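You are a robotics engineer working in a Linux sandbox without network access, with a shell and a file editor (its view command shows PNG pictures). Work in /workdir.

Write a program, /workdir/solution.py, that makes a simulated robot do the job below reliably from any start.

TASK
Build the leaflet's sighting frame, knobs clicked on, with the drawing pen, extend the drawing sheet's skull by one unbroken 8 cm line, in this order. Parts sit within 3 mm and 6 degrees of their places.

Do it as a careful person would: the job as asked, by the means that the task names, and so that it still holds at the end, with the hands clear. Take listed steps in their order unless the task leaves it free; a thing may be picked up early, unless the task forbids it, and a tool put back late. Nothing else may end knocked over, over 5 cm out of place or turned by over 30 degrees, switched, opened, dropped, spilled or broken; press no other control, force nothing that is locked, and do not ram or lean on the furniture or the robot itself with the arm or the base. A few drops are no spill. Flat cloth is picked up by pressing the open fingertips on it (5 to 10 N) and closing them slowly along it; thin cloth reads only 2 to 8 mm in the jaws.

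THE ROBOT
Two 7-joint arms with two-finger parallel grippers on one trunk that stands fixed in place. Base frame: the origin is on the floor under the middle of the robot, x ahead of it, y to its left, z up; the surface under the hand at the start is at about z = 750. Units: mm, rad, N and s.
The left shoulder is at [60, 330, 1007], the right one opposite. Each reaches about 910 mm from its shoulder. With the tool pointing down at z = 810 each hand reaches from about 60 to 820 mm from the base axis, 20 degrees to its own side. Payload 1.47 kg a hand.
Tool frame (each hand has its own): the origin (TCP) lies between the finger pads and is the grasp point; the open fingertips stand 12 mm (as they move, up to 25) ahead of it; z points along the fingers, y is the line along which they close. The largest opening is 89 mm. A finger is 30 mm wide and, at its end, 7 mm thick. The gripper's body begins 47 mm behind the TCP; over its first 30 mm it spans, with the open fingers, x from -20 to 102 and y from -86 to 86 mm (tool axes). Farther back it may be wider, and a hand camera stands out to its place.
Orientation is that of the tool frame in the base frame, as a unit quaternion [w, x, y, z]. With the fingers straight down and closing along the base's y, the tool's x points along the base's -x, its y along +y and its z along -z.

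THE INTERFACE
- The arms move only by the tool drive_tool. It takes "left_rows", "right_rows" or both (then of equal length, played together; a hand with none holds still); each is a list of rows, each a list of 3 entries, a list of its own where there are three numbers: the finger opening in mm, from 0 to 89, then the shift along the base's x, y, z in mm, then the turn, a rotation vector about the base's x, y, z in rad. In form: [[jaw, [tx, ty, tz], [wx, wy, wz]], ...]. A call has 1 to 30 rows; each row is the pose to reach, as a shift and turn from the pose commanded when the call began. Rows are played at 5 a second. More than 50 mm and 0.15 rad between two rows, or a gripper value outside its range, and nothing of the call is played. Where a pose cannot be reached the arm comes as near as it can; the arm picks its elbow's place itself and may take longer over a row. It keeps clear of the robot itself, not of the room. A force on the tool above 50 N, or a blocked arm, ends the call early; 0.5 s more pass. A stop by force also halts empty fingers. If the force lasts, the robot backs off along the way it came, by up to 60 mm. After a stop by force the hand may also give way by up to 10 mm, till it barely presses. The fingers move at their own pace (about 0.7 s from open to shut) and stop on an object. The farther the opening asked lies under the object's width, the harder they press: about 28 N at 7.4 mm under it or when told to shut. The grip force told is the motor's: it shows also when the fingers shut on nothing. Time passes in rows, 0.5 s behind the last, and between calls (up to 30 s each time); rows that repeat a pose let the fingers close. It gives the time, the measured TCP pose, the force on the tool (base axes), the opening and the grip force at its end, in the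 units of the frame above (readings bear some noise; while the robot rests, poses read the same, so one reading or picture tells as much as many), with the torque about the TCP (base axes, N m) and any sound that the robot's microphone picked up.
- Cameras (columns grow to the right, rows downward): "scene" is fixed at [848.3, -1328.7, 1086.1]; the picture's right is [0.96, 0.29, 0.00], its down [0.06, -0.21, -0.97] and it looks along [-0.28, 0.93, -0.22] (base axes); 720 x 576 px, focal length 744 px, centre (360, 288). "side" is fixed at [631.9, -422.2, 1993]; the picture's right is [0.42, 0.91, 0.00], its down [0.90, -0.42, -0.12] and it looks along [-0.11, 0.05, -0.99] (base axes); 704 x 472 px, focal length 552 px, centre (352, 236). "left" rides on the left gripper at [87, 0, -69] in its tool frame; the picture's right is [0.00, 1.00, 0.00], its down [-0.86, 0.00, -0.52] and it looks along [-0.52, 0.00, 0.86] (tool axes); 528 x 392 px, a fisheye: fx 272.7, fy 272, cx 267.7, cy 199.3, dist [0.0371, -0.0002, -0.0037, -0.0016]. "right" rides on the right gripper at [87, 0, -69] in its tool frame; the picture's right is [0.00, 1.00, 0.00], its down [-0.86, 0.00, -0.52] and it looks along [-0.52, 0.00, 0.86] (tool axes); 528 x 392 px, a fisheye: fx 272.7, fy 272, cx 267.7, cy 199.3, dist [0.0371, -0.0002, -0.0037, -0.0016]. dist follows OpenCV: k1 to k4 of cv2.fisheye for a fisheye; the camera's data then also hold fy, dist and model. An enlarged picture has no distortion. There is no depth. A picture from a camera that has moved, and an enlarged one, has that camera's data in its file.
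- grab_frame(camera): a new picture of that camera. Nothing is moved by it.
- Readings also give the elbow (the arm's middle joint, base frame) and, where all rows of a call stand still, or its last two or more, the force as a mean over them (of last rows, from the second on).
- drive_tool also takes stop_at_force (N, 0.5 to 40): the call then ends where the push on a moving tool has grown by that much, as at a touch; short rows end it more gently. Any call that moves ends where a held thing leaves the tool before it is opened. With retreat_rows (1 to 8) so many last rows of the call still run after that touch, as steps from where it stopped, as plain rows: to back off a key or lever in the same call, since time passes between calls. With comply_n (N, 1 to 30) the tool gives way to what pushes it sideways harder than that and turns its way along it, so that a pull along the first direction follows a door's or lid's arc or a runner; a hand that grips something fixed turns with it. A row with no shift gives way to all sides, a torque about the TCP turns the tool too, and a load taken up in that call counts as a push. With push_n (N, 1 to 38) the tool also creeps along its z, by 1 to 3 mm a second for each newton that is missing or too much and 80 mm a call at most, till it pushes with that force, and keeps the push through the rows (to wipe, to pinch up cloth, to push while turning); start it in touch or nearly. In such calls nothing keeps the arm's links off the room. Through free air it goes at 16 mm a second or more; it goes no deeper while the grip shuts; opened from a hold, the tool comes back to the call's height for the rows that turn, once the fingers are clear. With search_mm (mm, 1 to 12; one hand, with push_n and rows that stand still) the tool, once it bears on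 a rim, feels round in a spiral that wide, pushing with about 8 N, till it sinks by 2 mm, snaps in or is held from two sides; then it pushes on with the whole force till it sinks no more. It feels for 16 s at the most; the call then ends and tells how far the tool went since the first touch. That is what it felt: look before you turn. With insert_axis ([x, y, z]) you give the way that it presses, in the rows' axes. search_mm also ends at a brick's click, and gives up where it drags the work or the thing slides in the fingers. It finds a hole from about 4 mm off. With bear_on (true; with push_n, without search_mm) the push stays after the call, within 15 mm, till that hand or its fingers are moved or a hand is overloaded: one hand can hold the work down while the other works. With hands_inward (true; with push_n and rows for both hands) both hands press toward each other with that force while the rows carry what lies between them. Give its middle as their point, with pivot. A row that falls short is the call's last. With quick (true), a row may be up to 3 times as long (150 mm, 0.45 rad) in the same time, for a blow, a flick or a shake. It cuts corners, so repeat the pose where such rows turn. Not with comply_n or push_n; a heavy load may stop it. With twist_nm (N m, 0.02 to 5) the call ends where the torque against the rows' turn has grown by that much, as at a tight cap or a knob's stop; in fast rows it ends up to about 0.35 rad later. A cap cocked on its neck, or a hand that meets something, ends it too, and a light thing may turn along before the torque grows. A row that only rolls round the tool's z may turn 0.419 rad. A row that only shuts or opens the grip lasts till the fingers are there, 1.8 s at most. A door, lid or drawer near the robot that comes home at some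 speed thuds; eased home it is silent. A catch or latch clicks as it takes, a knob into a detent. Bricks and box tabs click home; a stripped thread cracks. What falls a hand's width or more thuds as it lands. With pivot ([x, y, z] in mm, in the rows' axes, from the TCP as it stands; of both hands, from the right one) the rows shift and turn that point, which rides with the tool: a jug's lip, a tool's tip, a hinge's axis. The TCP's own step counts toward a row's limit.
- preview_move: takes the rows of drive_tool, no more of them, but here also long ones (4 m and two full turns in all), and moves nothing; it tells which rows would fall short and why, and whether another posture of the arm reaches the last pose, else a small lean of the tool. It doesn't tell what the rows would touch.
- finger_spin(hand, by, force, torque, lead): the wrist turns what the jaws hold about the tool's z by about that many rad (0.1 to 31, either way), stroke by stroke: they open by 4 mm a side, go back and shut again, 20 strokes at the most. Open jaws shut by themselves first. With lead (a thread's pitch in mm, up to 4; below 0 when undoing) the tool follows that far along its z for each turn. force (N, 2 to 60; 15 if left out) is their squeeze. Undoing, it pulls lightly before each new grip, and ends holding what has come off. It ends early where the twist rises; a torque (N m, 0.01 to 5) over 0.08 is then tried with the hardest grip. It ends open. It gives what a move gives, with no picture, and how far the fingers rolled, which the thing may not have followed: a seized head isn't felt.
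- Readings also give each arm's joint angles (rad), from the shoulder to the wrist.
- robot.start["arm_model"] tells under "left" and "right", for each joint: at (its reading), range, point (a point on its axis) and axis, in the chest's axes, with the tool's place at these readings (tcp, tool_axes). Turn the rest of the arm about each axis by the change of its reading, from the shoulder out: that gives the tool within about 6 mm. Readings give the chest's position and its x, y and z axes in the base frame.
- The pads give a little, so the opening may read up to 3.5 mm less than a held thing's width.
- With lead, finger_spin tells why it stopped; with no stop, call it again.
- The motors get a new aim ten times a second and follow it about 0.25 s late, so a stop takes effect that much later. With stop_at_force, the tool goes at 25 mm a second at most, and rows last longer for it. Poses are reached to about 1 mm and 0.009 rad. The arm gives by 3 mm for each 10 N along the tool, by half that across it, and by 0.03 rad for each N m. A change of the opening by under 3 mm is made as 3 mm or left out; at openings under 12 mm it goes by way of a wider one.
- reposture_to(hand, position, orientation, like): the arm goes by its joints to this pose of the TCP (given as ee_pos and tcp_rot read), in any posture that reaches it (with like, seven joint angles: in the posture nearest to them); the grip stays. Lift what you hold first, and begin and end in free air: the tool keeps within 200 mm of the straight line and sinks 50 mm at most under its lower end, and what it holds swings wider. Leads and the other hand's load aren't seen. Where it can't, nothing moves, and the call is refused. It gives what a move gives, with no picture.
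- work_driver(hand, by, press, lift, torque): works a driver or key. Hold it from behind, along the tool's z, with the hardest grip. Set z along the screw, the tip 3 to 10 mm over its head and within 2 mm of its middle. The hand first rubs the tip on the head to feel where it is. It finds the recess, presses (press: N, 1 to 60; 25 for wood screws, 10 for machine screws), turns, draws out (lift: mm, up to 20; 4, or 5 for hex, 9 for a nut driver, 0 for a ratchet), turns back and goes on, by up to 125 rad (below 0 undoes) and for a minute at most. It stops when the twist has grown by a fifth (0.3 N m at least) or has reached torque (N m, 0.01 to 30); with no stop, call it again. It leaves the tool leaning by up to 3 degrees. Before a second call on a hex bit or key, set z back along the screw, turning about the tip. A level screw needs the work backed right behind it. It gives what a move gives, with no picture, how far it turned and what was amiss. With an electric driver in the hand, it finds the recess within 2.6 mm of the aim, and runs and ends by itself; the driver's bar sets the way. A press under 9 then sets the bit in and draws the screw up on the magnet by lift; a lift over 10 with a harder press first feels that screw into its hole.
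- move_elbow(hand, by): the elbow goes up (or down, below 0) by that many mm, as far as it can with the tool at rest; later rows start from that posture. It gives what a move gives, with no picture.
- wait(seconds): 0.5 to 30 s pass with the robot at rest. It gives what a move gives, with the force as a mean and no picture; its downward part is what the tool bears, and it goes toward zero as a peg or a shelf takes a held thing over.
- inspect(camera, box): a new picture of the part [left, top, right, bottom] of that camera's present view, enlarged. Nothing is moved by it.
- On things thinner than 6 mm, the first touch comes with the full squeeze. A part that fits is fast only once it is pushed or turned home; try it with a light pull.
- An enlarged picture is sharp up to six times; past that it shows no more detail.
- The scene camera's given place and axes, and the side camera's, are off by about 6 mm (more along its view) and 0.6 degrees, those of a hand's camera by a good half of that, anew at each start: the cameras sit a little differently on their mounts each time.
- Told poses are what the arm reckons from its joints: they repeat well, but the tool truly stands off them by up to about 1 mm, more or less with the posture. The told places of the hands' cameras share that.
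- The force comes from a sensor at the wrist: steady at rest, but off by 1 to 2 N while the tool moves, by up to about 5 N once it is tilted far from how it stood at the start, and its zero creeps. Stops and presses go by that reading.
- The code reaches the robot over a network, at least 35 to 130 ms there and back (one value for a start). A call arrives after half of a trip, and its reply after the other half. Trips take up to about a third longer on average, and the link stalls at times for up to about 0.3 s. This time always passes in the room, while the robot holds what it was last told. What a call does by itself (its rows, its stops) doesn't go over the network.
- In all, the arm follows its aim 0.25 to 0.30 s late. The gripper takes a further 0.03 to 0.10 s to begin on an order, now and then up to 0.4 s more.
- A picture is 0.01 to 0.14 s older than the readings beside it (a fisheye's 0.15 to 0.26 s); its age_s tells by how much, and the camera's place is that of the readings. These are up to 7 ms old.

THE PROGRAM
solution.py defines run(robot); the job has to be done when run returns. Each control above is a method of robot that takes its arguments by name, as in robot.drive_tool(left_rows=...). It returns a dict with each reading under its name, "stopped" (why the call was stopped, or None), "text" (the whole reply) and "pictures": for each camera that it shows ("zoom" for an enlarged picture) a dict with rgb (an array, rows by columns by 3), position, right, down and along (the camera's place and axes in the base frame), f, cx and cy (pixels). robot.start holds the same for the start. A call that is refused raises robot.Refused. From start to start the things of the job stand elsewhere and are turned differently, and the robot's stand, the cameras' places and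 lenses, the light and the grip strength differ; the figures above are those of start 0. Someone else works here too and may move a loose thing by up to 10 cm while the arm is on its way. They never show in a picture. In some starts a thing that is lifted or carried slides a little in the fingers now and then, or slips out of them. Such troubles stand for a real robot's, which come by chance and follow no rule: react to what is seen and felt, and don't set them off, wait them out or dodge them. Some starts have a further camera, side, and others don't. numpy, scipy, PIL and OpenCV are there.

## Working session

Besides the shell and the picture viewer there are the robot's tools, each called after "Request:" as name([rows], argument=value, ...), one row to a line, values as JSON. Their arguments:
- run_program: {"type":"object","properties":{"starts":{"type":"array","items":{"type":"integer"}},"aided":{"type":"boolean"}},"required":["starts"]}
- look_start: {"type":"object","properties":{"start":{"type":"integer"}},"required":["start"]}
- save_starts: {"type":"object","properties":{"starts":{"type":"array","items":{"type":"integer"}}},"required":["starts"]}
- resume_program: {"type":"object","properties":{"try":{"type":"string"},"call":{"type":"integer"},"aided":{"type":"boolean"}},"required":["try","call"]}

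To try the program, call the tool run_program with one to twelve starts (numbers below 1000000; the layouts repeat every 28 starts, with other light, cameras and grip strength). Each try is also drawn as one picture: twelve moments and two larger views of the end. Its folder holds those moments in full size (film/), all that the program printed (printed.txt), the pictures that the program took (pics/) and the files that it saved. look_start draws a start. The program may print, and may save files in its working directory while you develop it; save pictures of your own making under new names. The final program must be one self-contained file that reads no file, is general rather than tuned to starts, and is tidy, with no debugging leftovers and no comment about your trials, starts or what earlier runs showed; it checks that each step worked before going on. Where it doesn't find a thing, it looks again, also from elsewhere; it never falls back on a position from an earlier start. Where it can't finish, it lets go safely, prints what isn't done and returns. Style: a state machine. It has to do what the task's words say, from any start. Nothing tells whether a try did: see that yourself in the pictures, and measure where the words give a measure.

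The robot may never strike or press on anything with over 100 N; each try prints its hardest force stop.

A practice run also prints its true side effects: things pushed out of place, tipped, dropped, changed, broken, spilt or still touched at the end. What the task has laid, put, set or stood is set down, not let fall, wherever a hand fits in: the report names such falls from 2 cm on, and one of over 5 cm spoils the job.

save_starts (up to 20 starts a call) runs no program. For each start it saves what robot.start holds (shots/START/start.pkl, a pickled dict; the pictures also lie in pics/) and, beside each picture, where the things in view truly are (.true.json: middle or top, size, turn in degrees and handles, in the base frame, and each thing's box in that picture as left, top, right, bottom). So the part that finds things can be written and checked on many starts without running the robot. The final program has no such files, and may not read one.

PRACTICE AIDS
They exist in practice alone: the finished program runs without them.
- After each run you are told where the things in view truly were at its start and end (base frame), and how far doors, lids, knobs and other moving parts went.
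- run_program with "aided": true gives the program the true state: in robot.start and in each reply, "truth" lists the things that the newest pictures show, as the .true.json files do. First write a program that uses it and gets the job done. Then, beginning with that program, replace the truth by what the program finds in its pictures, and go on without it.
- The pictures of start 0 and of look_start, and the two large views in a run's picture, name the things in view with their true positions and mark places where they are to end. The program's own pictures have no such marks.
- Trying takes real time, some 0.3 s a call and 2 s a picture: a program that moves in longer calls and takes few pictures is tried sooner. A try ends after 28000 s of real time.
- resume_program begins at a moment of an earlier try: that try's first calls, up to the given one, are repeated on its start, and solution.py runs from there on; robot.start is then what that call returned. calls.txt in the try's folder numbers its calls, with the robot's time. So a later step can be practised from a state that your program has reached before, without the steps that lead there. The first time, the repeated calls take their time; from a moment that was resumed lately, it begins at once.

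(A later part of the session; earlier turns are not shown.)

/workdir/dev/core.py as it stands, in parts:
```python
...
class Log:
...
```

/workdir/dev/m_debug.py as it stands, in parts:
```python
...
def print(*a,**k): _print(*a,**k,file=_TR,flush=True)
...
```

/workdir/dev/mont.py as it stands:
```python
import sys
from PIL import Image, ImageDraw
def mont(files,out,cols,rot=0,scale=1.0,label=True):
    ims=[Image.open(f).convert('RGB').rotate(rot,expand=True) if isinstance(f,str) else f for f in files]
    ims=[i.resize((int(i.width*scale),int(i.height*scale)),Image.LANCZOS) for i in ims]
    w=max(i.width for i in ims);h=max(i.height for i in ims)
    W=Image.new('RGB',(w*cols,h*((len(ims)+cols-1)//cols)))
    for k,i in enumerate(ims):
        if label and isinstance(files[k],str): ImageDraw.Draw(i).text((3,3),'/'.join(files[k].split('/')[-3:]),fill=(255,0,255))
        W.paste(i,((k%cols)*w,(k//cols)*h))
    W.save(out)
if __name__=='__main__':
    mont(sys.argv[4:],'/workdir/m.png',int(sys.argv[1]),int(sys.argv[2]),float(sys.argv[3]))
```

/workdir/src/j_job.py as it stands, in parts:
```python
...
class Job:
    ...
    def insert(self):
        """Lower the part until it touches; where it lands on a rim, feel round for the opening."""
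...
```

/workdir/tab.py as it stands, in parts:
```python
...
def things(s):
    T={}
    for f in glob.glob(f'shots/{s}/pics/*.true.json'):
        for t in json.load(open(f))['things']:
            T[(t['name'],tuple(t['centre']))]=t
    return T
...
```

```bash
cd /workdir && cat src/h_plan.py; cat dev/m_debug.py dev/h_pen.py dev/build.py dev/vf.py dev/pl; cat dev/core.py
```

```text
# ---------------------------------------------------------------------------- planning

JAW_PLAY = 14.0         # how much wider than a part the jaws open to take it
TIGHT_PLAY = 8.0        # the same for a part that lies, and for letting go
WIDE_OPEN = 88.0
HOVER = 12.0            # how far over the frame a part is held while it is lined up
RISE = 70.0             # how far over a part the hand stops to look at it


def strain(arm, T, rise, opening, obstacles):
    """How awkward it is to come straight down to T from `rise` over it; infinite if impossible."""
    hand = T @ hand_solids(opening)
    if gaps(hand, obstacles).min() < 0.5:
        return np.inf
    postures = []
    for dz in (rise, 0):
        postures.append(arm.model.solve(raised(T, dz)))
        if postures[-1] is None:
            return np.inf
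    path = [flat(0, 0, dz) @ hand for dz in np.arange(15, rise + 15, 15)]
    room = gaps(np.concatenate([*path, arm.model.solids(postures[-1], opening)]), obstacles)
    if room.min() < 0.5:
        return np.inf
    return (2 * np.exp(-room / 8).sum() + 3 * np.exp(-min(map(arm.model.margin, postures)) / 0.15)
            + 0.03 * norm(turn_between(arm.aim, T)))


def turned_poses(T, turns):
    return [T @ pose(turn=UP * 2 * np.pi * k / turns) for k in range(turns)]


def easiest(arm, poses, grip, rise, opening, obstacles):
    """Of several poses of a part, the one that is easiest to come down to, with its strain."""
    strains = [strain(arm, T @ grip, rise, opening, obstacles) for T in poses]
    return poses[np.argmin(strains)], min(strains)


def outlook(arm, point, distance, obstacles, slant=(0, 0, 0), bearing=(0.1, 0, 0)):
    """A tool pose from which the camera looks down at a point, or None.

    `slant` moves the camera off the vertical; `bearing` turns the point off the picture's middle.
    """
    inward = unit((arm.shoulder - point) * (1, 1, 0))
    for lean in np.arange(0, 1.3, 0.25):
        back = unit(UP + slant + lean * inward)
        camera = pose(point + distance * back, np.pi * unit(np.cross(UP + back, (0, 1, 0))))
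        poses = [T @ inverse(pose(turn=bearing)) for T in turned_poses(camera, 8)]
        T, cost = easiest(arm, poses, inverse(arm.mount), 0, WIDE_OPEN, obstacles)
        if cost < 1.5:
            return T @ inverse(arm.mount)
    return None


def within_reach(arm, T):
    """The posture for T, drawn toward the shoulder as far as it takes to be reached."""
    inward = unit((arm.shoulder - T[:3, 3]) * (1, 1, 0))
    postures = (arm.model.solve(shifted(T, distance * inward)) for distance in range(0, 200, 20))
    return next((joints for joints in postures if joints is not None), None)


def find_route(arm, goal, obstacles):
    """Two postures: the hand goes straight to the first, by the joints to the second, then
    straight to the goal."""
    carried = np.array([*hand_solids(max(arm.opening, arm.jaw)), *arm.load()])

    def straight_is_clear(end, posture):
        via = arm.model.forward(posture)[0]
        steps = np.linspace(end, via, 2 + int(norm((via - end)[:3, 3]) / 15))
        needed = np.minimum(gaps(end @ carried, obstacles) - 1, 8)
        return np.all(gaps([T @ carried for T in steps], obstacles) >= needed)

    for z in np.arange(min(arm.aim[2, 3], goal[2, 3]), 1250, 20):
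        first, second = (within_reach(arm, at_height(T, max(z, T[2, 3]))) for T in (arm.aim, goal))
        first = arm.joints if first is None else first
        if second is None:
            continue
        swept = [box for q in np.linspace(first, second, 40)
                 for box in (*arm.model.solids(q, 0)[-2:], *arm.model.forward(q)[0] @ carried)]
        if gaps(swept, obstacles).min() > 20 and straight_is_clear(arm.aim, first) and straight_is_clear(goal, second):
            return first, second
    raise Trouble(f'there is no free way for the {arm.side} arm')


# ---------------------------------------------------------------------------- choosing a grip

@dataclass
class Way:
    """How a part gets from where it is to where it goes next."""
    starts: list                    # its equivalent poses; once an arm is chosen, the best alone
    grip: np.ndarray                # the tool in its frame
    width: float
    play: float
    cost: float
    arm: Arm = None
    end: np.ndarray = None
    purpose: str = 'lay'            # or 'seat', or 'draw'


def stands(part):
    return lean_of(part.pose) < 0.35


def low_grip(point, depth, width, yaw, pitch, roll):
    """A tool pose with `point` between the pads, whose lowest corners reach `depth` under it."""
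    slope = abs(np.sin(pitch))
    aside = max(0.0, 15 - depth / (2 * slope + 1e-6))
    behind = (depth - (16 - aside) * slope) / np.cos(pitch)
    return hand_down(point, yaw, pitch, roll) @ pose((np.sign(pitch) * aside, 0, behind - fingertip(width)))


def lying_picks(part, T, pitches=(0.0, 0.15, -0.15, 0.35, -0.35, 0.6, -0.6, 0.85, 1.1)):
    """Grips across a part that lies in the pose T."""
    half, axes = np.diag(part.solids[0])[:3], T[:3, :3].T
    across, upward = sorted(np.delete([0, 1, 2], np.argmax(half + UP)), key=lambda k: abs(axes[k, 2]))
    closing, rolls = axes[across], (0.0,)
    if part.turns == ROUND:
        closing, rolls = unit(np.cross(axes[2], UP)), (0.0, 0.08, -0.08, 0.15, -0.15)
    found, width = [], 2 * half[across]
    for (rank, hold), way, pitch, roll in product(enumerate(part.holds), (closing, -closing), pitches, rolls):
        depth = half[upward] - 1.2 - abs(roll) * (width / 2 + TIGHT_PLAY / 2 + 7.5)
        tool = low_grip(apply(T, hold), depth, width, np.arctan2(-way[0], way[1]), pitch, roll + np.arcsin(way[2]))
        found.append(Way([T], inverse(T) @ tool, width, TIGHT_PLAY, 0.2 * rank + 0.8 * abs(pitch) + 5 * abs(roll)))
    return found


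def picks(part):
    if not stands(part):
        return lying_picks(part, part.pose)
    poses = turned_poses(part.pose, part.turns)
    return [Way(poses, grip, part.width, JAW_PLAY, 0.1 * rank) for rank, grip in enumerate(part.grips)]


def reachable(ways, arms, obstacles):
    """The picks that an arm can make, the easiest first.  The first arm is preferred."""
    found = []
    for (rank, arm), way in product(enumerate(arms), ways):
        start, cost = easiest(arm, way.starts, way.grip, RISE, way.width + way.play, obstacles)
        if cost < np.inf:
            found.append(replace(way, starts=[start], arm=arm, cost=way.cost + cost + 0.3 * rank))
    return sorted(found, key=lambda way: way.cost)


def best_way(ways, ends, rise, obstacles):
    """Of the reachable picks, the best that also reaches one of the poses `ends`; else None."""
    best = None
    for way in ways if ends else ():
        if best and way.cost > best.cost - 0.3:
            break
        end, cost = easiest(way.arm, ends, way.grip, rise, way.width + TIGHT_PLAY, obstacles)
        if way.cost + cost < (best.cost if best else np.inf):
            best = replace(way, end=end, cost=way.cost + cost)
    return best


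def poses_on(spots, part, T):
    """A part over each spot of the table, turned all ways, lying or standing as in the pose T."""
    lowest = corners(part, T)[:, 2].min()
    centred = shifted(T, [*-apply(T, part.middle)[:2], -lowest])
    return [flat(*spot, yaw) @ centred for spot in spots for yaw in np.arange(8) * np.pi / 4]


def plan_way(bench, part, arms):
    """A way to a part's seat; else one that stands it up; else one to where that can be done."""
    obstacles = bench.obstacles(part)
    ways = reachable(picks(part), arms, obstacles)
    if stands(part) or part.height > 50:
        seats = turned_poses(raised(bench.seat(part), part.fall), part.turns)
        way = best_way(ways, seats, lift_off(part), obstacles)
        if way:
            return replace(way, purpose='seat')
    spots = bench.free_spots(part)
    way = best_way(ways, poses_on(spots, part, STANDING), RISE, obstacles)
    if way is None:
        ends = [T for T in poses_on(spots, part, part.pose) if reachable(steepest(part, T), arms, obstacles)]
        way = best_way(ways, ends, RISE, obstacles)
    return way


def steepest(part, T):
    """The picks of a lying part that come most nearly from its top."""
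    return [way for way in lying_picks(part, T, (1.1,)) if way.grip[2, 2] < 0][:1]


def lift_off(part):
    """How far the hand rises from a part's seat to be clear of the frame."""
    return max(60, part.entry + HOVER - part.fall)


# ---------------------------------------------------------------------------- the line

LINE_LENGTH = 82.0


def writing_poses(T, point, slope):
    """The pen, which lies as in the pose T, with its tip on a point and its back raised to `slope`."""
    axis = T[:3, 2]
    tilted = pose(turn=unit(np.cross(axis, UP)) * (slope - np.arcsin(axis[2]))) @ shifted(T, -T[:3, 3])
    return [flat(*point, yaw) @ tilted for yaw in np.arange(16) * np.pi / 8]


def plan_pen_way(bench, arms, home, drawn):
    """A grip on the pen that can write with it, or once that is done put it back at `home`."""
    pen, obstacles = bench.pen, bench.obstacles(bench.pen)
    ways = reachable(picks(pen), arms, obstacles)
    if drawn:
        return best_way(ways, turned_poses(home, 36), RISE, obstacles)
    point = np.r_[home[:2, 3], SHEET_Z]
    for slope in (1.05, 0.9, 0.75):
        way = best_way(ways, writing_poses(pen.pose, point, slope), 30, obstacles)
        if way:
            return replace(way, purpose='draw')
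    return None


def plan_line(view):
    """Both ends of a line that starts on the sketch and runs on over blank paper."""
    sketch = view.sketch()
    start = sketch[np.argmin(sketch[:, 0])]
    return np.r_[start, SHEET_Z], np.r_[start + [0, -LINE_LENGTH], SHEET_Z]




# ======== dev only: tracing
import pickle as _pk, traceback as _tb
import builtins as _b
_print=_b.print; _TR=open('trace.txt','w') if __name__!='solution' else None
def print(*a,**k): _print(*a,**k,file=_TR,flush=True)
_FITS=[]; _N=[0]; _JOB=[None]; _TRUTH={}
_fit0=fit_shape
def _r(v,n=1): return '['+' '.join(f'{x:.{n}f}' for x in np.ravel(v))+']'
def _name(shape):
    j=_JOB[0]
    for t in (j.bench.board,j.bench.base,j.bench.leaflet,*j.bench.parts,*[v for v in vars(j.bench).values() if isinstance(v,Thing)]):
        if t.shape is shape: return t.name
    return 'hand' if shape.on_hand else '?'
def fit_shape(views,guess,prior,frame=None,others=()):
    f=_fit0(views,guess,prior,frame,others)
    F=guess if frame is None else frame
    d=inverse(F)@f.pose@inverse(guess)@F
    nm=_name(views[0][1])
    if __import__('sys')._getframe(1).f_code.co_name not in('guess_poses',) and __import__('sys')._getframe(2).f_code.co_name not in('guess_poses','best_fit') or f.support>0.55: print(f'      fit#{len(_FITS)} {nm} s={f.support:.2f}/{f.in_view:.1f} d={_r(d[:3,3])} r={_r(1000*turn_between(np.eye(4),d),0)} at={_r(f.pose[:3,3])}')
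    _FITS.append(dict(name=nm,state=getattr(_JOB[0],'_st',''),guess=guess,prior=prior,frame=frame,pose=f.pose,support=f.support,
        others=[(T,_name(s)) for T,s in others],shots=[getattr(s,'_id',None) for s,_ in views]))
    return f
_SHOTS=[]; _Q=[{}]
_shot0=Arm._shot
def _shot(self,picture):
    s=_shot0(self,picture); s._id=len(_SHOTS)
    _SHOTS.append(({**picture,'rgb':cv2.imencode('.png',np.asarray(picture['rgb'],np.uint8))[1]},s.camera,s.tool,s.opening,_N[0],getattr(_JOB[0],'_st','')))
    return s
Arm._shot=_shot
class _Spy:
    def __init__(s,r): s._r=r; s.start=r.start; s.Refused=r.Refused
    def __getattr__(s,name):
        fn=getattr(s._r,name)
        def call(**k):
            try: out=fn(**k)
            except Exception as e:
                print('    REFUSED',name,str(e)[:300]); raise
            _N[0]+=1
            for t in out.get('truth',[]) or []: _TRUTH[(t['name'],tuple(t['centre']))]=(_N[0],t)
            if name not in('inspect','grab_frame'):
                sw=__import__('sys')._getframe(3).f_code.co_name in('swing','go','set_jaw') or __import__('sys')._getframe(4).f_code.co_name=='go'; sw=sw and not out['stopped'] and not out.get('heard')
                side=k.get('hand') or ('left' if 'left_rows' in k else 'right' if 'right_rows' in k else _JOB[0].arm.side)
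                opt={a:b for a,b in k.items() if a not in('left_rows','right_rows','hand','position','orientation','like')}
                extra={a:b for a,b in out.items() if not a.startswith(('left','right','chest','stopped')) and a not in('text','pictures','stopped','time_s','truth')}
                rows=k.get(side+'_rows')
                what=f'{name[:5]} {side[0]}'+(f' n{len(rows)} j{rows[-1][0]:.0f} {_r(rows[-1][1])}' if rows else '')
                if not sw: print(f'    {_N[0]} t{out["time_s"]:.0f} {what} {opt or ""} -> {_r(out[side+"_ee_pos"])} F{_r(out[side+"_contact_force"])} w{out[side+"_gripper_width"]} g{out[side+"_gripper_force"]:.0f} {(out["stopped"] or "")[:110].replace('the force on the tool changed by as much as was asked','FORCE').split('; the comm')[0]} {extra or ""}')
                if name=='reposture_to' and np.abs(_Q[0].get(side,0)-np.array(k['like'])).max()>0.7: print('      drift was',_r(_Q[0].get(side,0)-np.array(k['like']),2))
                _Q[0][side]=np.array(out[side+'_joint angles'])
                if name=='reposture_to' and np.abs(np.array(out[side+'_joint angles'])-k['like']).max()>0.25: print('      posture differs',_r(out[side+'_joint angles'],2),_r(k['like'],2))
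            return out
        return call
def _wrap(name):
    fn=getattr(Job,name)
    def w(self,*a,**k):
        self._st=name+' '+(self.part.name if self.part else '')
        print('  ==',self._st)
        try: return fn(self,*a,**k)
        except Trouble as e:
            print('  !! TROUBLE',e); _EV.append(f'{_N[0]}:{e}'); raise
    w.__name__=name
    setattr(Job,name,w)
_EV=[]
import re as _re, inspect as _in
for _n,_f in list(vars(Job).items()):
    if callable(_f) and _n in _STATES.split(): _wrap(_n)
def run(robot):
    job=Job(_Spy(robot)); _JOB[0]=job
    if '_hook' in globals(): _hook(job)
    try: job.run()
    except Trouble: pass
    except Exception: print(_tb.format_exc()[-900:]); _EV.append('CRASH '+_tb.format_exc()[-300:])
    finally:
        _pk.dump(dict(fits=_FITS,shots=_SHOTS,truth=_TRUTH),open('log.pkl','wb'))
        _TR.close(); _print('SUMMARY seated',sum(p.done for p in job.bench.parts),'calls',_N[0],'events',_EV)
def _hook(job):
    c0=Job.find_parts
    def fp(self,*a):
        c0(self,*a)
        for p in self.bench.parts[:-1]: p.done=True
    Job.find_parts=fp
    global MAX_SETBACKS; MAX_SETBACKS=1
import glob,sys,re
src=''.join(open(f).read() for f in sorted(glob.glob('/workdir/src/*.py')))
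if sys.argv[1:]:
    states=sorted(set(re.findall(r'(?:return|else|state =) self\.(\w+)(?=\s|$)',src,re.M)))
    src+='\n_STATES=%r\n'%' '.join(states)
for f in sys.argv[1:]: src+='\n'+open(f).read()
open('/workdir/solution.py','w').write(src.rstrip()+'\n')
compile(src,'solution.py','exec')
# vf.py run scale cols ids...   (id = fit number, or sN for a plain shot)
exec(open('/workdir/dev/core.py').read())
L=Log(sys.argv[1]); sc=float(sys.argv[2]); ims=[]
for a in sys.argv[4:]:
    if '/' in a: r,a=a.split('/'); L=Log(r)
    ims+=[overlay(L.shot(int(a[1:])),[],.7,sc)] if a[0]=='s' else L.view(int(a),sc)
mont(ims,'/workdir/m.png',int(sys.argv[3]))
#!/bin/bash
# pl run [from-regex]  : printed log without blank lines
f=$(ls -d /workdir/runs/$1* | head -1); [ -d /workdir/runs/$1 ] && f=/workdir/runs/$1
if [ -n "$2" ]; then sed -n "/$2/,\$p" $f/trace.txt; else cat $f/trace.txt; fi | grep -v '^\s*$' | sed -e "s/'stop_at_force'/sf/; s/ hand): /) /; s/stopped in row/STOP/; s/  */ /g" | cut -c1-${3:-190}
import glob
_src=''.join(open(f).read() for f in sorted(glob.glob('/workdir/src/*.py')))
open('/workdir/dev/_built.py','w').write(_src)
exec(compile(_src,'/workdir/dev/_built.py','exec'))
np.set_printoptions(precision=3,suppress=True,linewidth=170)
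from PIL import Image
def overlay(shot,items,gamma=0.7,scale=1,others=()):
    im=(255*(shot.rgb/255)**gamma).astype(np.uint8)
    im=cv2.resize(im,None,fx=scale,fy=scale,interpolation=cv2.INTER_CUBIC)
    for T,shape,col in items:
        P,_,_=shape.edges(apply(inverse(T),shot.eye)); P=apply(T,P)
        if not shape.on_hand: P=P[shot.sees(P,others)]
        for u,v in (shot.project(P)+.5)*scale-.5:
            if abs(u)<5000 and abs(v)<5000: cv2.circle(im,(int(u*16),int(v*16)),16,col,-1,cv2.LINE_AA,4)
    return Image.fromarray(im)
import pickle,sys,os,json
sys.path.insert(0,'/workdir/dev'); sys.path.insert(0,'/workdir')
from mont import mont
def load(s,run='012'):
    log,T=pickle.load(open(f'/workdir/runs/{run}_start{s}/log.pkl','rb'))
    return [(tag,Shot(p,c,t,o)) for tag,p,c,t,o in log],T
def tp(T,n): return [flat(*t['centre'],np.radians(t['yaw'] or 0)) for k,t in sorted(T.items()) if t['name']==n]
H={'grooved post':82,'bottom rail':10,'top rail':5,'grid pane':52,'peep sight':24,'post knob':10,'sight rod':36.5,'sight sleeve':20,'frame base':11,'frame board':14}
def rundir(r):
    return sorted(glob.glob(f'/workdir/runs/{r}*'))[0] if not os.path.isdir(f'/workdir/runs/{r}') else f'/workdir/runs/{r}'
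class Log:
    def __init__(s,r):
        d=pickle.load(open(rundir(r)+'/log.pkl','rb')); s.fits=d['fits']; s.raw=d['shots']; s.truth=d['truth']; s.d=d
        b=Bench(); s.shape={t.name:t.shape for t in (*[v for v in vars(b).values() if isinstance(v,Thing)],*b.parts)}
    def shot(s,i):
        p,c,t,o=s.raw[i][:4]; return Shot({**p,'rgb':cv2.imdecode(p['rgb'],1)},c,t,o)
    def refit(s,i,shape=None,prior=None):
        f=s.fits[i]
        return fit_shape([(s.shot(k),shape or s.shape[f['name']]) for k in f['shots']],f['guess'],f['prior'] if prior is None else prior,f['frame'],[(T,s.shape[n]) for T,n in f['others'] if n in s.shape])
    def view(s,i,scale=1.2,gamma=.7):
        f=s.fits[i]; out=[]
        for k in f['shots']:
            im=overlay(s.shot(k),[(f['pose'],s.shape[f['name']],(0,255,0))],gamma,scale,[(T,s.shape[n]) for T,n in f['others'] if n in s.shape])
            ImageDraw.Draw(im).text((3,3),f"{i} {f['name']} {f['support']:.2f} {f['state']}",fill=(255,0,255)); out.append(im)
        return out
from PIL import ImageDraw
```

```bash
cd /workdir && export OMP_NUM_THREADS=1 OPENBLAS_NUM_THREADS=1; dev/pl 021 | tail -60; ls runs/021*; ls runs/021*/film | head -20; python - <<'E'
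exec(open('/workdir/dev/core.py').read())
L=Log('021')
for i,r in enumerate(L.raw): print(i,r[4],r[5],r[0].get('model'))
E
```

```text
 fit#0 hand s=0.81/0.5 d=[3.8 -0.8 -7.1] r=[-0 0 -4] at=[4.3 4.0 -5.7]
 fit#1 hand s=0.90/0.5 d=[-1.7 -1.3 0.2] r=[-6 -0 1] at=[0.6 -1.8 0.3]
 == survey 
 drift was [1.28 -0.19 -1.08 0.00 -0.20 0.00 0.24]
 drift was [1.58 -0.38 -1.28 -0.00 -0.32 0.02 0.36]
 fit#2 board s=0.73/1.0 d=[1.3 -1.5 -0.6] r=[-1 -1 10] at=[404.3 149.8 749.4]
 fit#3 board s=0.38/1.0 d=[0.7 5.0 -0.1] r=[0 0 0] at=[309.0 153.3 749.9]
 fit#4 board s=0.54/0.9 d=[-3.6 0.3 -0.5] r=[-1 -1 13] at=[406.6 175.6 749.5]
 fit#5 board s=0.50/1.0 d=[1.9 0.9 -0.1] r=[0 0 -18] at=[379.7 152.1 749.9]
 fit#6 base s=0.71/1.0 d=[-0.3 -0.4 -0.0] r=[0 -0 -7] at=[447.7 -198.4 750.0]
 fit#7 base s=0.49/1.0 d=[-1.9 -0.9 0.1] r=[0 0 -19] at=[443.9 -104.0 750.1]
 fit#8 base s=0.38/1.0 d=[1.8 0.6 -0.1] r=[0 0 -12] at=[399.6 -241.2 749.9]
 fit#9 base s=0.32/1.0 d=[6.4 -3.3 -0.1] r=[-0 -0 -45] at=[428.2 -291.6 749.9]
 fit#10 leaflet s=0.58/0.7 d=[0.5 0.8 -0.0] r=[-1 -1 -2] at=[427.9 -531.5 750.0]
 fit#11 leaflet s=0.35/0.8 d=[4.1 3.1 -0.0] r=[0 -0 -0] at=[409.3 -384.9 750.0]
 fit#12 leaflet s=0.40/0.7 d=[-0.2 2.1 -0.0] r=[0 0 9] at=[366.1 -533.8 750.0]
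 fit#13 leaflet s=0.38/0.6 d=[4.1 1.9 0.0] r=[1 1 5] at=[492.8 -528.6 750.0]
 fit#14 post s=0.61/0.5 d=[3.5 2.7 0.0] r=[15 -5 -5] at=[474.1 9.1 754.0]
 fit#15 post s=0.58/1.0 d=[1.4 2.1 0.0] r=[12 1 -2] at=[480.7 85.9 754.0]
 fit#16 bottom rail s=0.80/1.0 d=[0.5 0.6 0.0] r=[-1 1 -1] at=[358.6 244.0 768.0]
 fit#17 post s=0.22/1.0 d=[6.9 -7.1 -0.2] r=[34 6 8] at=[344.7 293.0 753.8]
 fit#18 post s=0.21/1.0 d=[-0.3 -3.9 -0.7] r=[75 0 0] at=[333.8 211.5 753.3]
 fit#19 bottom rail s=0.10/1.0 d=[-0.2 -1.5 0.0] r=[-4 0 5] at=[452.0 54.7 768.0]
 == choose 
 == search drawing pen
 fit#20 drawing pen s=0.77/1.0 d=[1.7 -3.9 0.1] r=[0 0 -25] at=[753.8 -89.1 756.1]
 fit#24 drawing pen s=0.74/1.0 d=[-0.0 -0.3 0.2] r=[0 0 -1] at=[753.7 -89.5 756.4]
 fit#25 drawing pen s=0.46/1.0 d=[0.6 -2.6 0.2] r=[0 0 -8] at=[734.9 85.2 756.3]
 fit#26 drawing pen s=0.42/1.0 d=[-0.8 5.6 -0.0] r=[-0 -0 11] at=[734.4 80.2 756.0]
 fit#27 drawing pen s=0.68/1.0 d=[0.2 0.9 -0.6] r=[0 0 2] at=[754.0 -88.5 755.7]
 fit#28 drawing pen s=0.68/1.0 d=[0.2 0.9 -0.7] r=[3 0 2] at=[754.1 -88.6 755.4]
 == choose drawing pen
 == approach drawing pen
 fit#29 drawing pen s=0.75/1.0 d=[-0.2 -1.0 0.3] r=[4 0 2] at=[754.0 -89.5 755.7]
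 == grasp drawing pen
 36 t53 drive r n1 j20 [-0.1 -1.1 -29.8] -> [743.2 -25.9 822.3] F[-0.4 -0.2 -0.7] w19.5 g0 
 37 t55 drive r n4 j20 [0.0 0.0 -40.0] {sf: 4} -> [742.9 -25.3 782.2] F[-0.4 0.7 -0.1] w19.5 g0 
 39 t58 drive r n3 j0 [0.0 0.0 30.0] -> [743.3 -25.2 811.7] F[-0.3 0.5 -0.2] w11.7 g28 
 == use drawing pen
 == read_sketch drawing pen
 == draw drawing pen
 fit#30 drawing pen s=0.62/0.7 d=[-0.6 0.1 1.3] r=[-1 12 1] at=[756.2 -70.0 774.7]
 51 t74 drive r n2 j0 [-1.0 0.2 -18.2] -> [762.6 -64.9 826.8] F[-2.8 -1.0 -2.7] w11.7 g28 
 52 t75 wait r {'seconds': 0.5} -> [762.5 -65.1 826.4] F[-3.0 -1.1 -2.7] w11.7 g28 
 53 t78 drive r n14 j0 [0.0 0.0 -14.0] {sf: 2} -> [762.9 -65.3 818.4] F[-3.4 -1.4 -2.3] w11.7 g28 STOP 11 (right) FORCE 
 54 t79 drive r n1 j0 [-0.5 0.0 -2.0] -> [762.4 -65.6 818.4] F[-2.6 -1.5 -0.6] w11.7 g28 
 55 t80 wait r {'seconds': 0.5} -> [762.4 -65.6 818.4] F[-2.1 -1.6 -0.1] w11.7 g28 
DBG press [ 0.9 -0.5 2.6]
 56 t86 drive r n28 j0 [0.0 -82.0 0.0] -> [761.7 -147.3 817.4] F[-3.2 -0.8 -2.7] w11.7 g28 
 57 t87 wait r {'seconds': 0.5} -> [761.7 -146.8 817.2] F[-3.2 -0.8 -2.9] w11.7 g28 
DBG press [-0.2 0.3 -0.2]
 58 t89 drive r n5 j0 [0.0 0.0 30.0] -> [762.1 -146.9 846.5] F[-3.0 -1.1 -2.8] w11.7 g28 
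 == check_line drawing pen
 == lay drawing pen
 67 t105 drive r n9 j0 [0.1 0.0 -41.0] {sf: 3} -> [742.9 -25.4 781.9] F[0.4 0.2 1.5] w11.7 g27 STOP 9 (right) FORCE 
 69 t107 drive r n4 j20 [0.0 0.0 70.0] -> [742.9 -25.5 852.0] F[-0.4 0.5 -0.2] w20.4 g0 
 == check drawing pen
 fit#31 drawing pen s=0.76/1.0 d=[-0.4 0.3 1.5] r=[14 1 -24] at=[751.9 -89.4 756.2]
 == choose drawing pen
 == withdraw 
calls.txt
film
film.png
log.pkl
pics
printed.txt
solution.py
trace.txt
00_0s.png
01_19s.png
02_30s.png
03_36s.png
04_49s.png
05_61s.png
06_73s.png
07_86s.png
08_97s.png
09_102s.png
10_116s.png
11_126s.png
0 2 calibrate  None
1 3 calibrate  None
2 5 calibrate  None
3 6 calibrate  None
4 9 survey  fisheye
5 12 survey  fisheye
6 25 search drawing pen None
7 26 search drawing pen None
8 27 search drawing pen None
9 28 search drawing pen None
10 31 search drawing pen None
11 34 approach drawing pen None
12 42 read_sketch drawing pen None
13 44 read_sketch drawing pen None
14 50 draw drawing pen None
15 64 check_line drawing pen None
16 71 check drawing pen None
```

```bash
cd /workdir && export OMP_NUM_THREADS=1 OPENBLAS_NUM_THREADS=1; python dev/vf.py 021 1.2 2 s12 s13 s14 s15
```

```text
(no output)
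```

View /workdir/m.png

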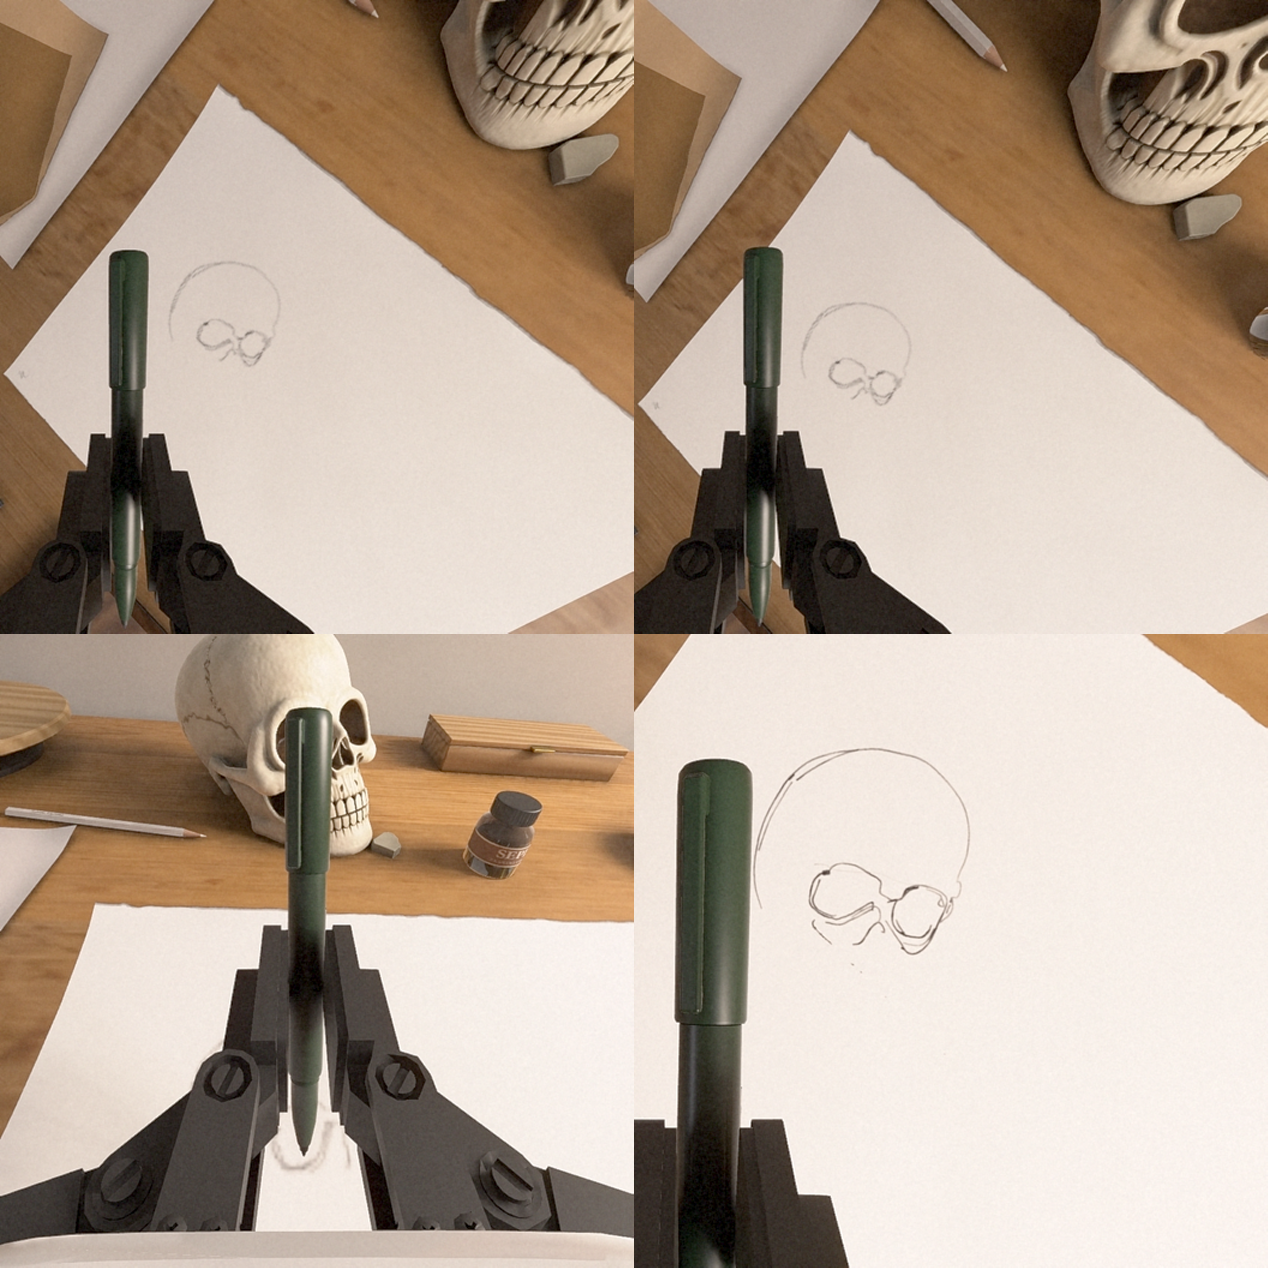

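View /workdir/runs/021/film.png

```text
The path /workdir/runs/021/film.png does not exist. Please provide a valid path.
```

```bash
cd /workdir && export OMP_NUM_THREADS=1 OPENBLAS_NUM_THREADS=1; ls -la runs/021* runs/021*/pics | head -50; sed -n 45,62p runs/021*/calls.txt | cut -c1-400
```

```text
runs/021_start2:
total 7772
drwxr-xr-x  4 agent agent    4096 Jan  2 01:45 .
drwxr-xr-x 29 agent agent    4096 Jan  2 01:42 ..
-rw-r--r--  1 agent agent    1644 Jan  1  1970 calls.txt
drwxr-xr-x  2 agent agent    4096 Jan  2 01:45 film
-rw-r--r--  1 agent agent 1483247 Jan  1  1970 film.png
-rw-r--r--  1 agent agent 6349678 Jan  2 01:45 log.pkl
drwxr-xr-x  2 agent agent    4096 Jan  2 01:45 pics
-rw-r--r--  1 agent agent      37 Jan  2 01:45 printed.txt
-rw-r--r--  1 agent agent   85006 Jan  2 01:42 solution.py
-rw-r--r--  1 agent agent    4264 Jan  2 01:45 trace.txt

runs/021_start2/pics:
total 8056
drwxr-xr-x 2 agent agent   4096 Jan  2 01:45 .
drwxr-xr-x 4 agent agent   4096 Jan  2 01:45 ..
-rw-r--r-- 1 agent agent    271 Jan  1  1970 000_left.json
-rw-r--r-- 1 agent agent 261252 Jan  1  1970 000_left.png
-rw-r--r-- 1 agent agent    274 Jan  1  1970 000_right.json
-rw-r--r-- 1 agent agent 342624 Jan  1  1970 000_right.png
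-rw-r--r-- 1 agent agent    197 Jan  1  1970 000_scene.json
-rw-r--r-- 1 agent agent 573783 Jan  1  1970 000_scene.png
-rw-r--r-- 1 agent agent    196 Jan  1  1970 000_side.json
-rw-r--r-- 1 agent agent 510677 Jan  1  1970 000_side.png
-rw-r--r-- 1 agent agent    195 Jan  1  1970 002_zoom.json
-rw-r--r-- 1 agent agent 430630 Jan  1  1970 002_zoom.png
-rw-r--r-- 1 agent agent    196 Jan  1  1970 003_zoom.json
-rw-r--r-- 1 agent agent 417418 Jan  1  1970 003_zoom.png
-rw-r--r-- 1 agent agent    194 Jan  1  1970 005_zoom.json
-rw-r--r-- 1 agent agent 301456 Jan  1  1970 005_zoom.png
-rw-r--r-- 1 agent agent    192 Jan  1  1970 006_zoom.json
-rw-r--r-- 1 agent agent 300289 Jan  1  1970 006_zoom.png
-rw-r--r-- 1 agent agent    274 Jan  1  1970 010_right.json
-rw-r--r-- 1 agent agent 332474 Jan  1  1970 010_right.png
-rw-r--r-- 1 agent agent    271 Jan  1  1970 013_left.json
-rw-r--r-- 1 agent agent 257865 Jan  1  1970 013_left.png
-rw-r--r-- 1 agent agent    192 Jan  1  1970 030_zoom.json
-rw-r--r-- 1 agent agent 393555 Jan  1  1970 030_zoom.png
-rw-r--r-- 1 agent agent    193 Jan  1  1970 031_zoom.json
-rw-r--r-- 1 agent agent 383545 Jan  1  1970 031_zoom.png
-rw-r--r-- 1 agent agent    193 Jan  1  1970 033_zoom.json
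-rw-r--r-- 1 agent agent 381898 Jan  1  1970 033_zoom.png
-rw-r--r-- 1 agent agent    193 Jan  1  1970 034_zoom.json
-rw-r--r-- 1 agent agent 383903 Jan  1  1970 034_zoom.png
-rw-r--r-- 1 agent agent    195 Jan  1  1970 037_zoom.json
-rw-r--r-- 1 agent agent 397976 Jan  1  1970 037_zoom.png
-rw-r--r-- 1 agent agent    193 Jan  1  1970 041_zoom.json
-rw-r--r-- 1 agent agent 387182 Jan  1  1970 041_zoom.png
-rw-r--r-- 1 agent agent    199 Jan  1  1970 051_zoom.json
45 65.6 s drive_tool
46 67.0 s reposture_to
47 69.2 s drive_tool
48 70.5 s reposture_to
49 72.7 s drive_tool
50 73.1 s inspect
51 74.2 s drive_tool
52 75.3 s wait
53 78.1 s drive_tool
54 78.8 s drive_tool
55 79.9 s wait
56 86.1 s drive_tool
57 87.1 s wait
58 88.7 s drive_tool
59 91.3 s drive_tool
60 93.5 s drive_tool
61 94.7 s reposture_to
62 96.9 s drive_tool
```

View /workdir/runs/021_start2/film.png

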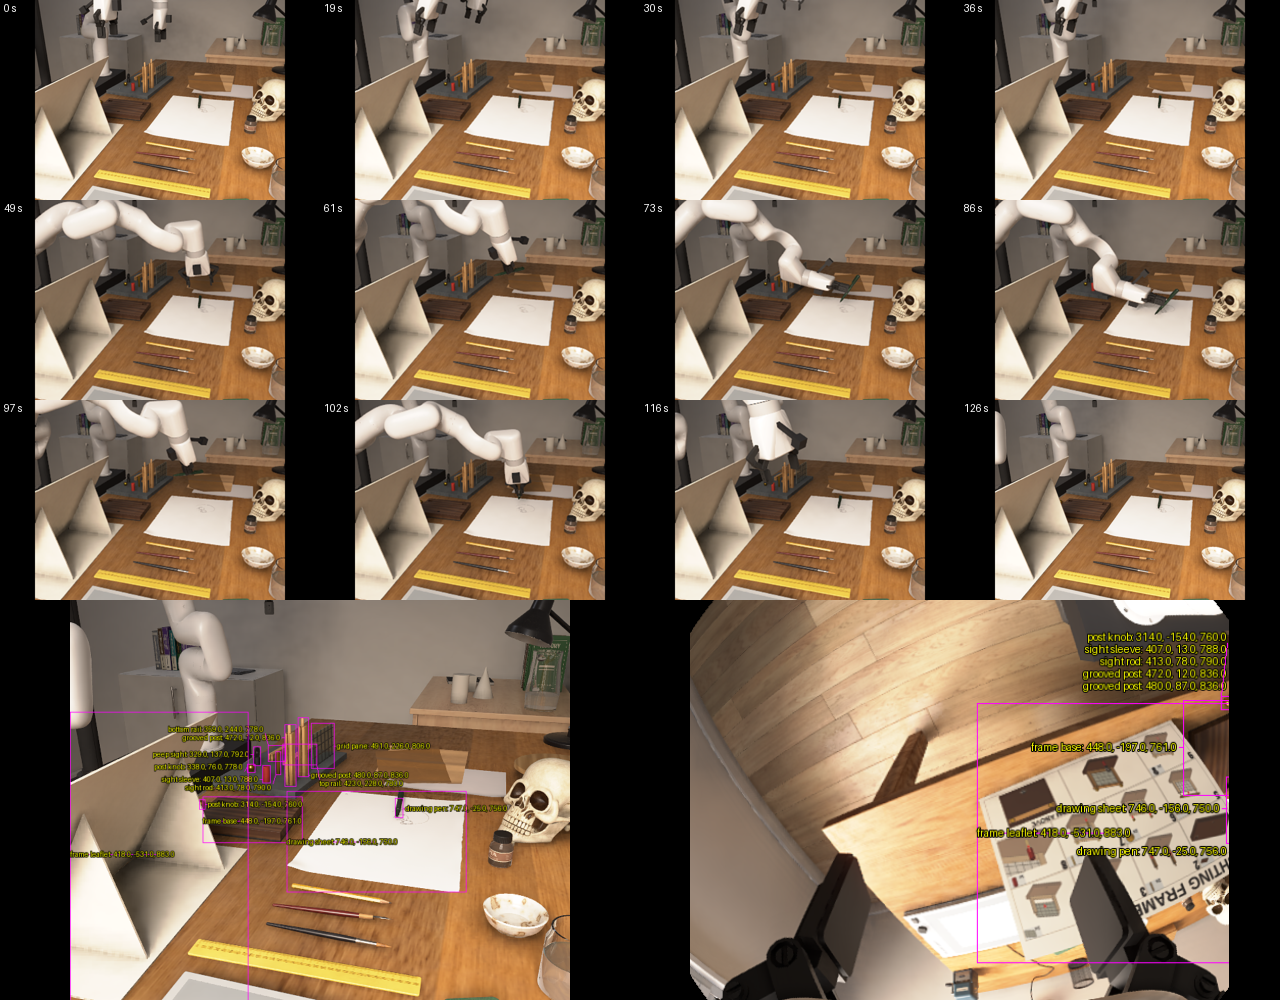

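```bash
cd /workdir && export OMP_NUM_THREADS=1 OPENBLAS_NUM_THREADS=1; python - <<'E'
from PIL import Image
ims=[Image.open(f'runs/021_start2/film/{n}.png') for n in ('06_73s','07_86s','08_97s','11_126s')]
print(ims[0].size)
W=Image.new('RGB',(1400,1000))
for k,im in enumerate(ims):
    w,h=im.size
    W.paste(im.crop((int(w*.42),int(h*.33),int(w*.92),int(h*.78))).resize((700,500),Image.LANCZOS),(700*(k%2),500*(k//2)))
W.save('m.png')
E
```

```text
(640, 400)
```

View /workdir/m.png

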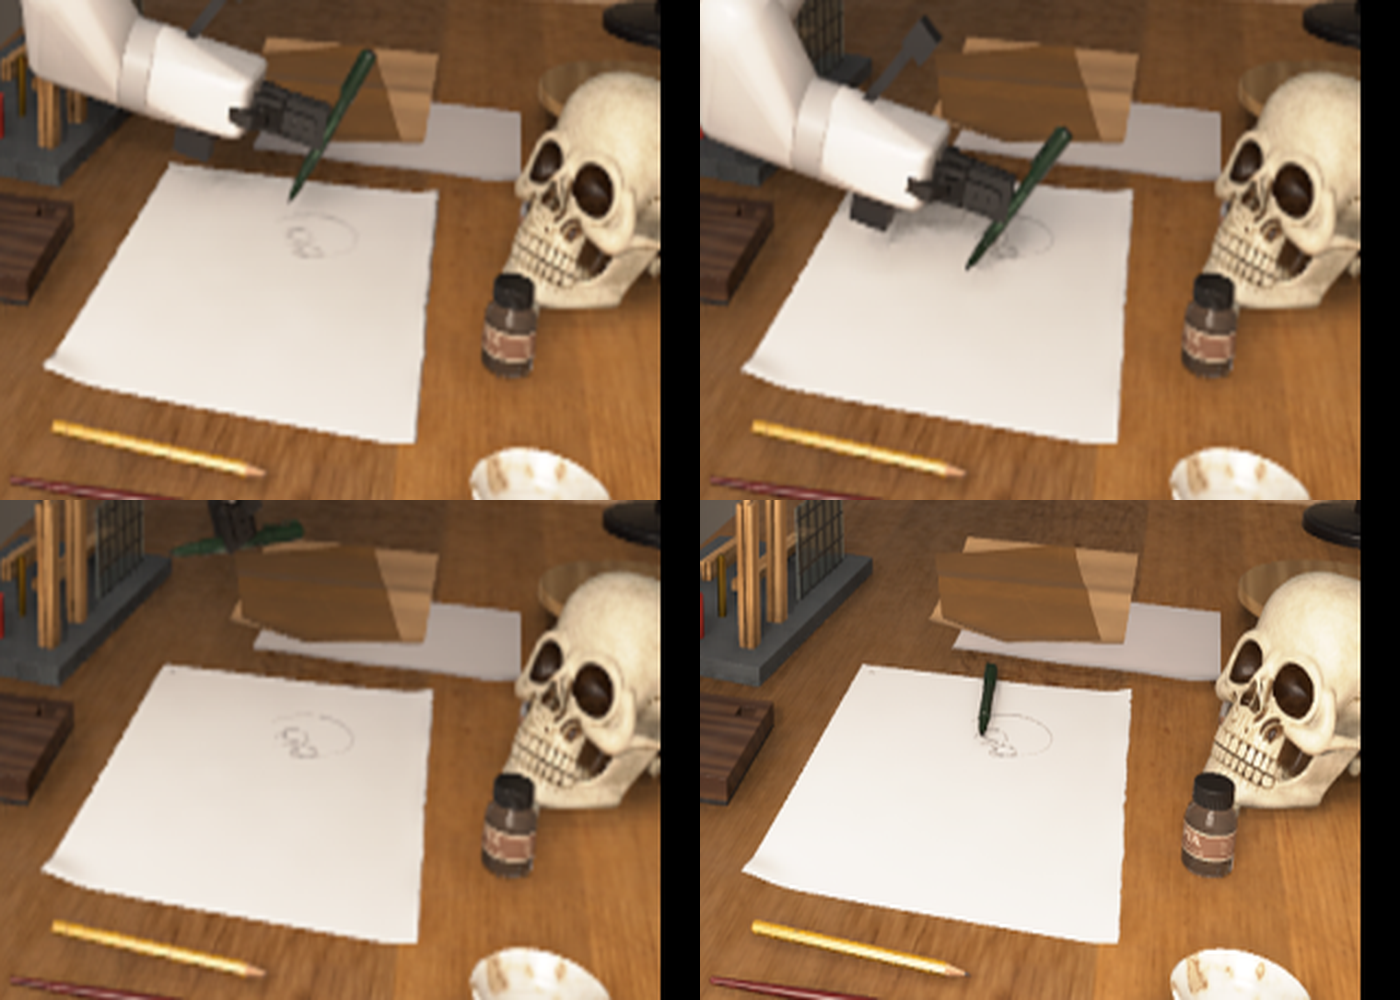

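```bash
cd /workdir && export OMP_NUM_THREADS=1 OPENBLAS_NUM_THREADS=1; cat tab.py | head -30; cat /tmp/p3.py | head -40; python - <<'E'
import sys; sys.path.insert(0,'/workdir')
import tab
for s in range(28):
    T=tab.things(s)
    print(s,[(t['name'][8:],t['centre'][:2],t['yaw'],t.get('size')) for t in (T.values() if isinstance(T,dict) else T) if t['name'] in('drawing sheet','drawing pen')])
E
```

```text
import json,glob,pickle,sys
def things(s):
    T={}
    for f in glob.glob(f'shots/{s}/pics/*.true.json'):
        for t in json.load(open(f))['things']:
            T[(t['name'],tuple(t['centre']))]=t
    return T
if __name__=='__main__':
  for s in range(int(sys.argv[1]),int(sys.argv[2])):
    d=pickle.load(open(f'shots/{s}/start.pkl','rb'))
    print('=====',s,list(d['pictures']),d['left_ee_pos'],d['right_ee_pos'],d['chest position'], d['pictures']['scene']['position'])
    for k,t in sorted(things(s).items()):
        print('  ',t['name'],t['centre'],t.get('size'),t.get('yaw'),t.get('tilt'),t.get('foot_top_z'), {a:b for a,b in t.items() if a not in('name','centre','size','yaw','tilt','foot_top_z','box','own_corners','lies_open','top_z','corners')} or '')
exec(open('/workdir/dev/core.py').read())
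from tab import things
import time
class R: pass
def arms(s):
    r=R(); r.start=pickle.load(open(f'/workdir/shots/{s}/start.pkl','rb')); return Arm(r,'right'),Arm(r,'left')
if __name__=='__main__':
    A=arms(0); seen=set()
    for s in range(28):
        t=[v for k,v in things(s).items() if k[0]=='drawing pen']
        if not t: continue
        t=t[0]; key=(tuple(t['centre']),t['yaw'])
        if key in seen: continue
        seen.add(key); b=Bench()
        P=flat(*t['centre'][:2],750,np.radians(t['yaw']-90))@pose((-65,0,0))@lying(6); b.pen.pose=P
        w=reachable(picks(b.pen),A,b.obstacles(b.pen))
        if not w: print(key,None); continue
        T=P@w[0].grip; print(key,P[:3,2],len(w),w[0].arm.side,round(w[0].cost,2),'z',T[:3,2],'y',T[:3,1],w[0].arm.model.solve(T)[3].round(2))Traceback (most recent call last):
  File "<stdin>", line 5, in <module>
KeyError: 'yaw'
```

```bash
cd /workdir && export OMP_NUM_THREADS=1 OPENBLAS_NUM_THREADS=1; python - <<'E'
import sys; sys.path.insert(0,'/workdir')
import tab
for s in range(28):
    T=tab.things(s)
    print(s,[(t['name'][8:],t['centre'][:2],t.get('yaw')) for t in T.values() if t['name'] in('drawing sheet','drawing pen')])
print([t for t in tab.things(2).values() if t['name']=='drawing sheet'])
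E
```

```text
0 [('pen', [697.0, -75.0], -173.0), ('sheet', [700.0, -204.0], None)]
1 [('pen', [697.0, 75.0], -173.0), ('sheet', [700.0, -54.0], None)]
2 [('pen', [747.0, -25.0], -173.0), ('sheet', [750.0, -154.0], None)]
3 [('pen', [697.0, -75.0], -173.0), ('sheet', [700.0, -204.0], None)]
4 [('pen', [697.0, 25.0], -173.0), ('sheet', [700.0, -104.0], None)]
5 [('pen', [697.0, -25.0], -173.0), ('sheet', [700.0, -154.0], None)]
6 [('pen', [747.0, -75.0], -173.0), ('sheet', [750.0, -204.0], None)]
7 [('pen', [742.0, -125.0], 180.0), ('sheet', [750.0, -254.0], None)]
8 [('pen', [747.0, -24.0], -173.0), ('sheet', [750.0, -154.0], None)]
9 [('pen', [697.0, 75.0], -173.0), ('sheet', [700.0, -54.0], None)]
10 [('pen', [697.0, 25.0], -173.0), ('sheet', [700.0, -104.0], None)]
11 [('pen', [697.0, -25.0], -173.0), ('sheet', [700.0, -154.0], None)]
12 [('pen', [747.0, -25.0], -173.0), ('sheet', [750.0, -154.0], None)]
13 [('pen', [690.0, 51.0], -180.0), ('sheet', [700.0, -104.0], None)]
14 [('pen', [747.0, 75.0], -173.0), ('sheet', [750.0, -54.0], None)]
15 [('pen', [747.0, -25.0], -173.0), ('sheet', [750.0, -154.0], None)]
16 [('pen', [742.0, -10.0], -177.0), ('sheet', [750.0, -154.0], None)]
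17 [('pen', [747.0, -75.0], -173.0), ('sheet', [750.0, -204.0], None)]
18 [('pen', [695.0, 49.0], -179.0), ('sheet', [700.0, -104.0], None)]
19 [('pen', [697.0, 25.0], -173.0), ('sheet', [700.0, -104.0], None)]
20 [('pen', [697.0, -25.0], -173.0), ('sheet', [700.0, -154.0], None)]
21 [('pen', [693.0, -71.0], -178.0), ('sheet', [700.0, -204.0], None)]
22 [('pen', [697.0, -25.0], -173.0), ('sheet', [700.0, -154.0], None)]
23 [('pen', [697.0, -25.0], -173.0), ('sheet', [700.0, -154.0], None)]
24 [('pen', [745.0, -24.0], -179.0), ('sheet', [750.0, -154.0], None)]
25 [('pen', [697.0, -25.0], -173.0), ('sheet', [700.0, -154.0], None)]
26 [('pen', [747.0, 25.0], -173.0), ('sheet', [750.0, -104.0], None)]
27 [('pen', [745.0, -48.0], 180.0), ('sheet', [750.0, -204.0], None)]
[{'name': 'drawing sheet', 'centre': [750.0, -154.0, 750.0], 'corners': [[898.0, -360.0, 754.0], [898.0, 60.0, 754.0], [602.0, 51.0, 750.0], [600.0, -360.0, 758.0]], 'top_z': 758.0, 'own_corners': [[602.0, 51.0, 750.0], [600.0, -360.0, 758.0], [898.0, -360.0, 754.0], [898.0, 60.0, 754.0]], 'lies_open': 1.0, 'box': [-13, 200, 195, 323]}]
```

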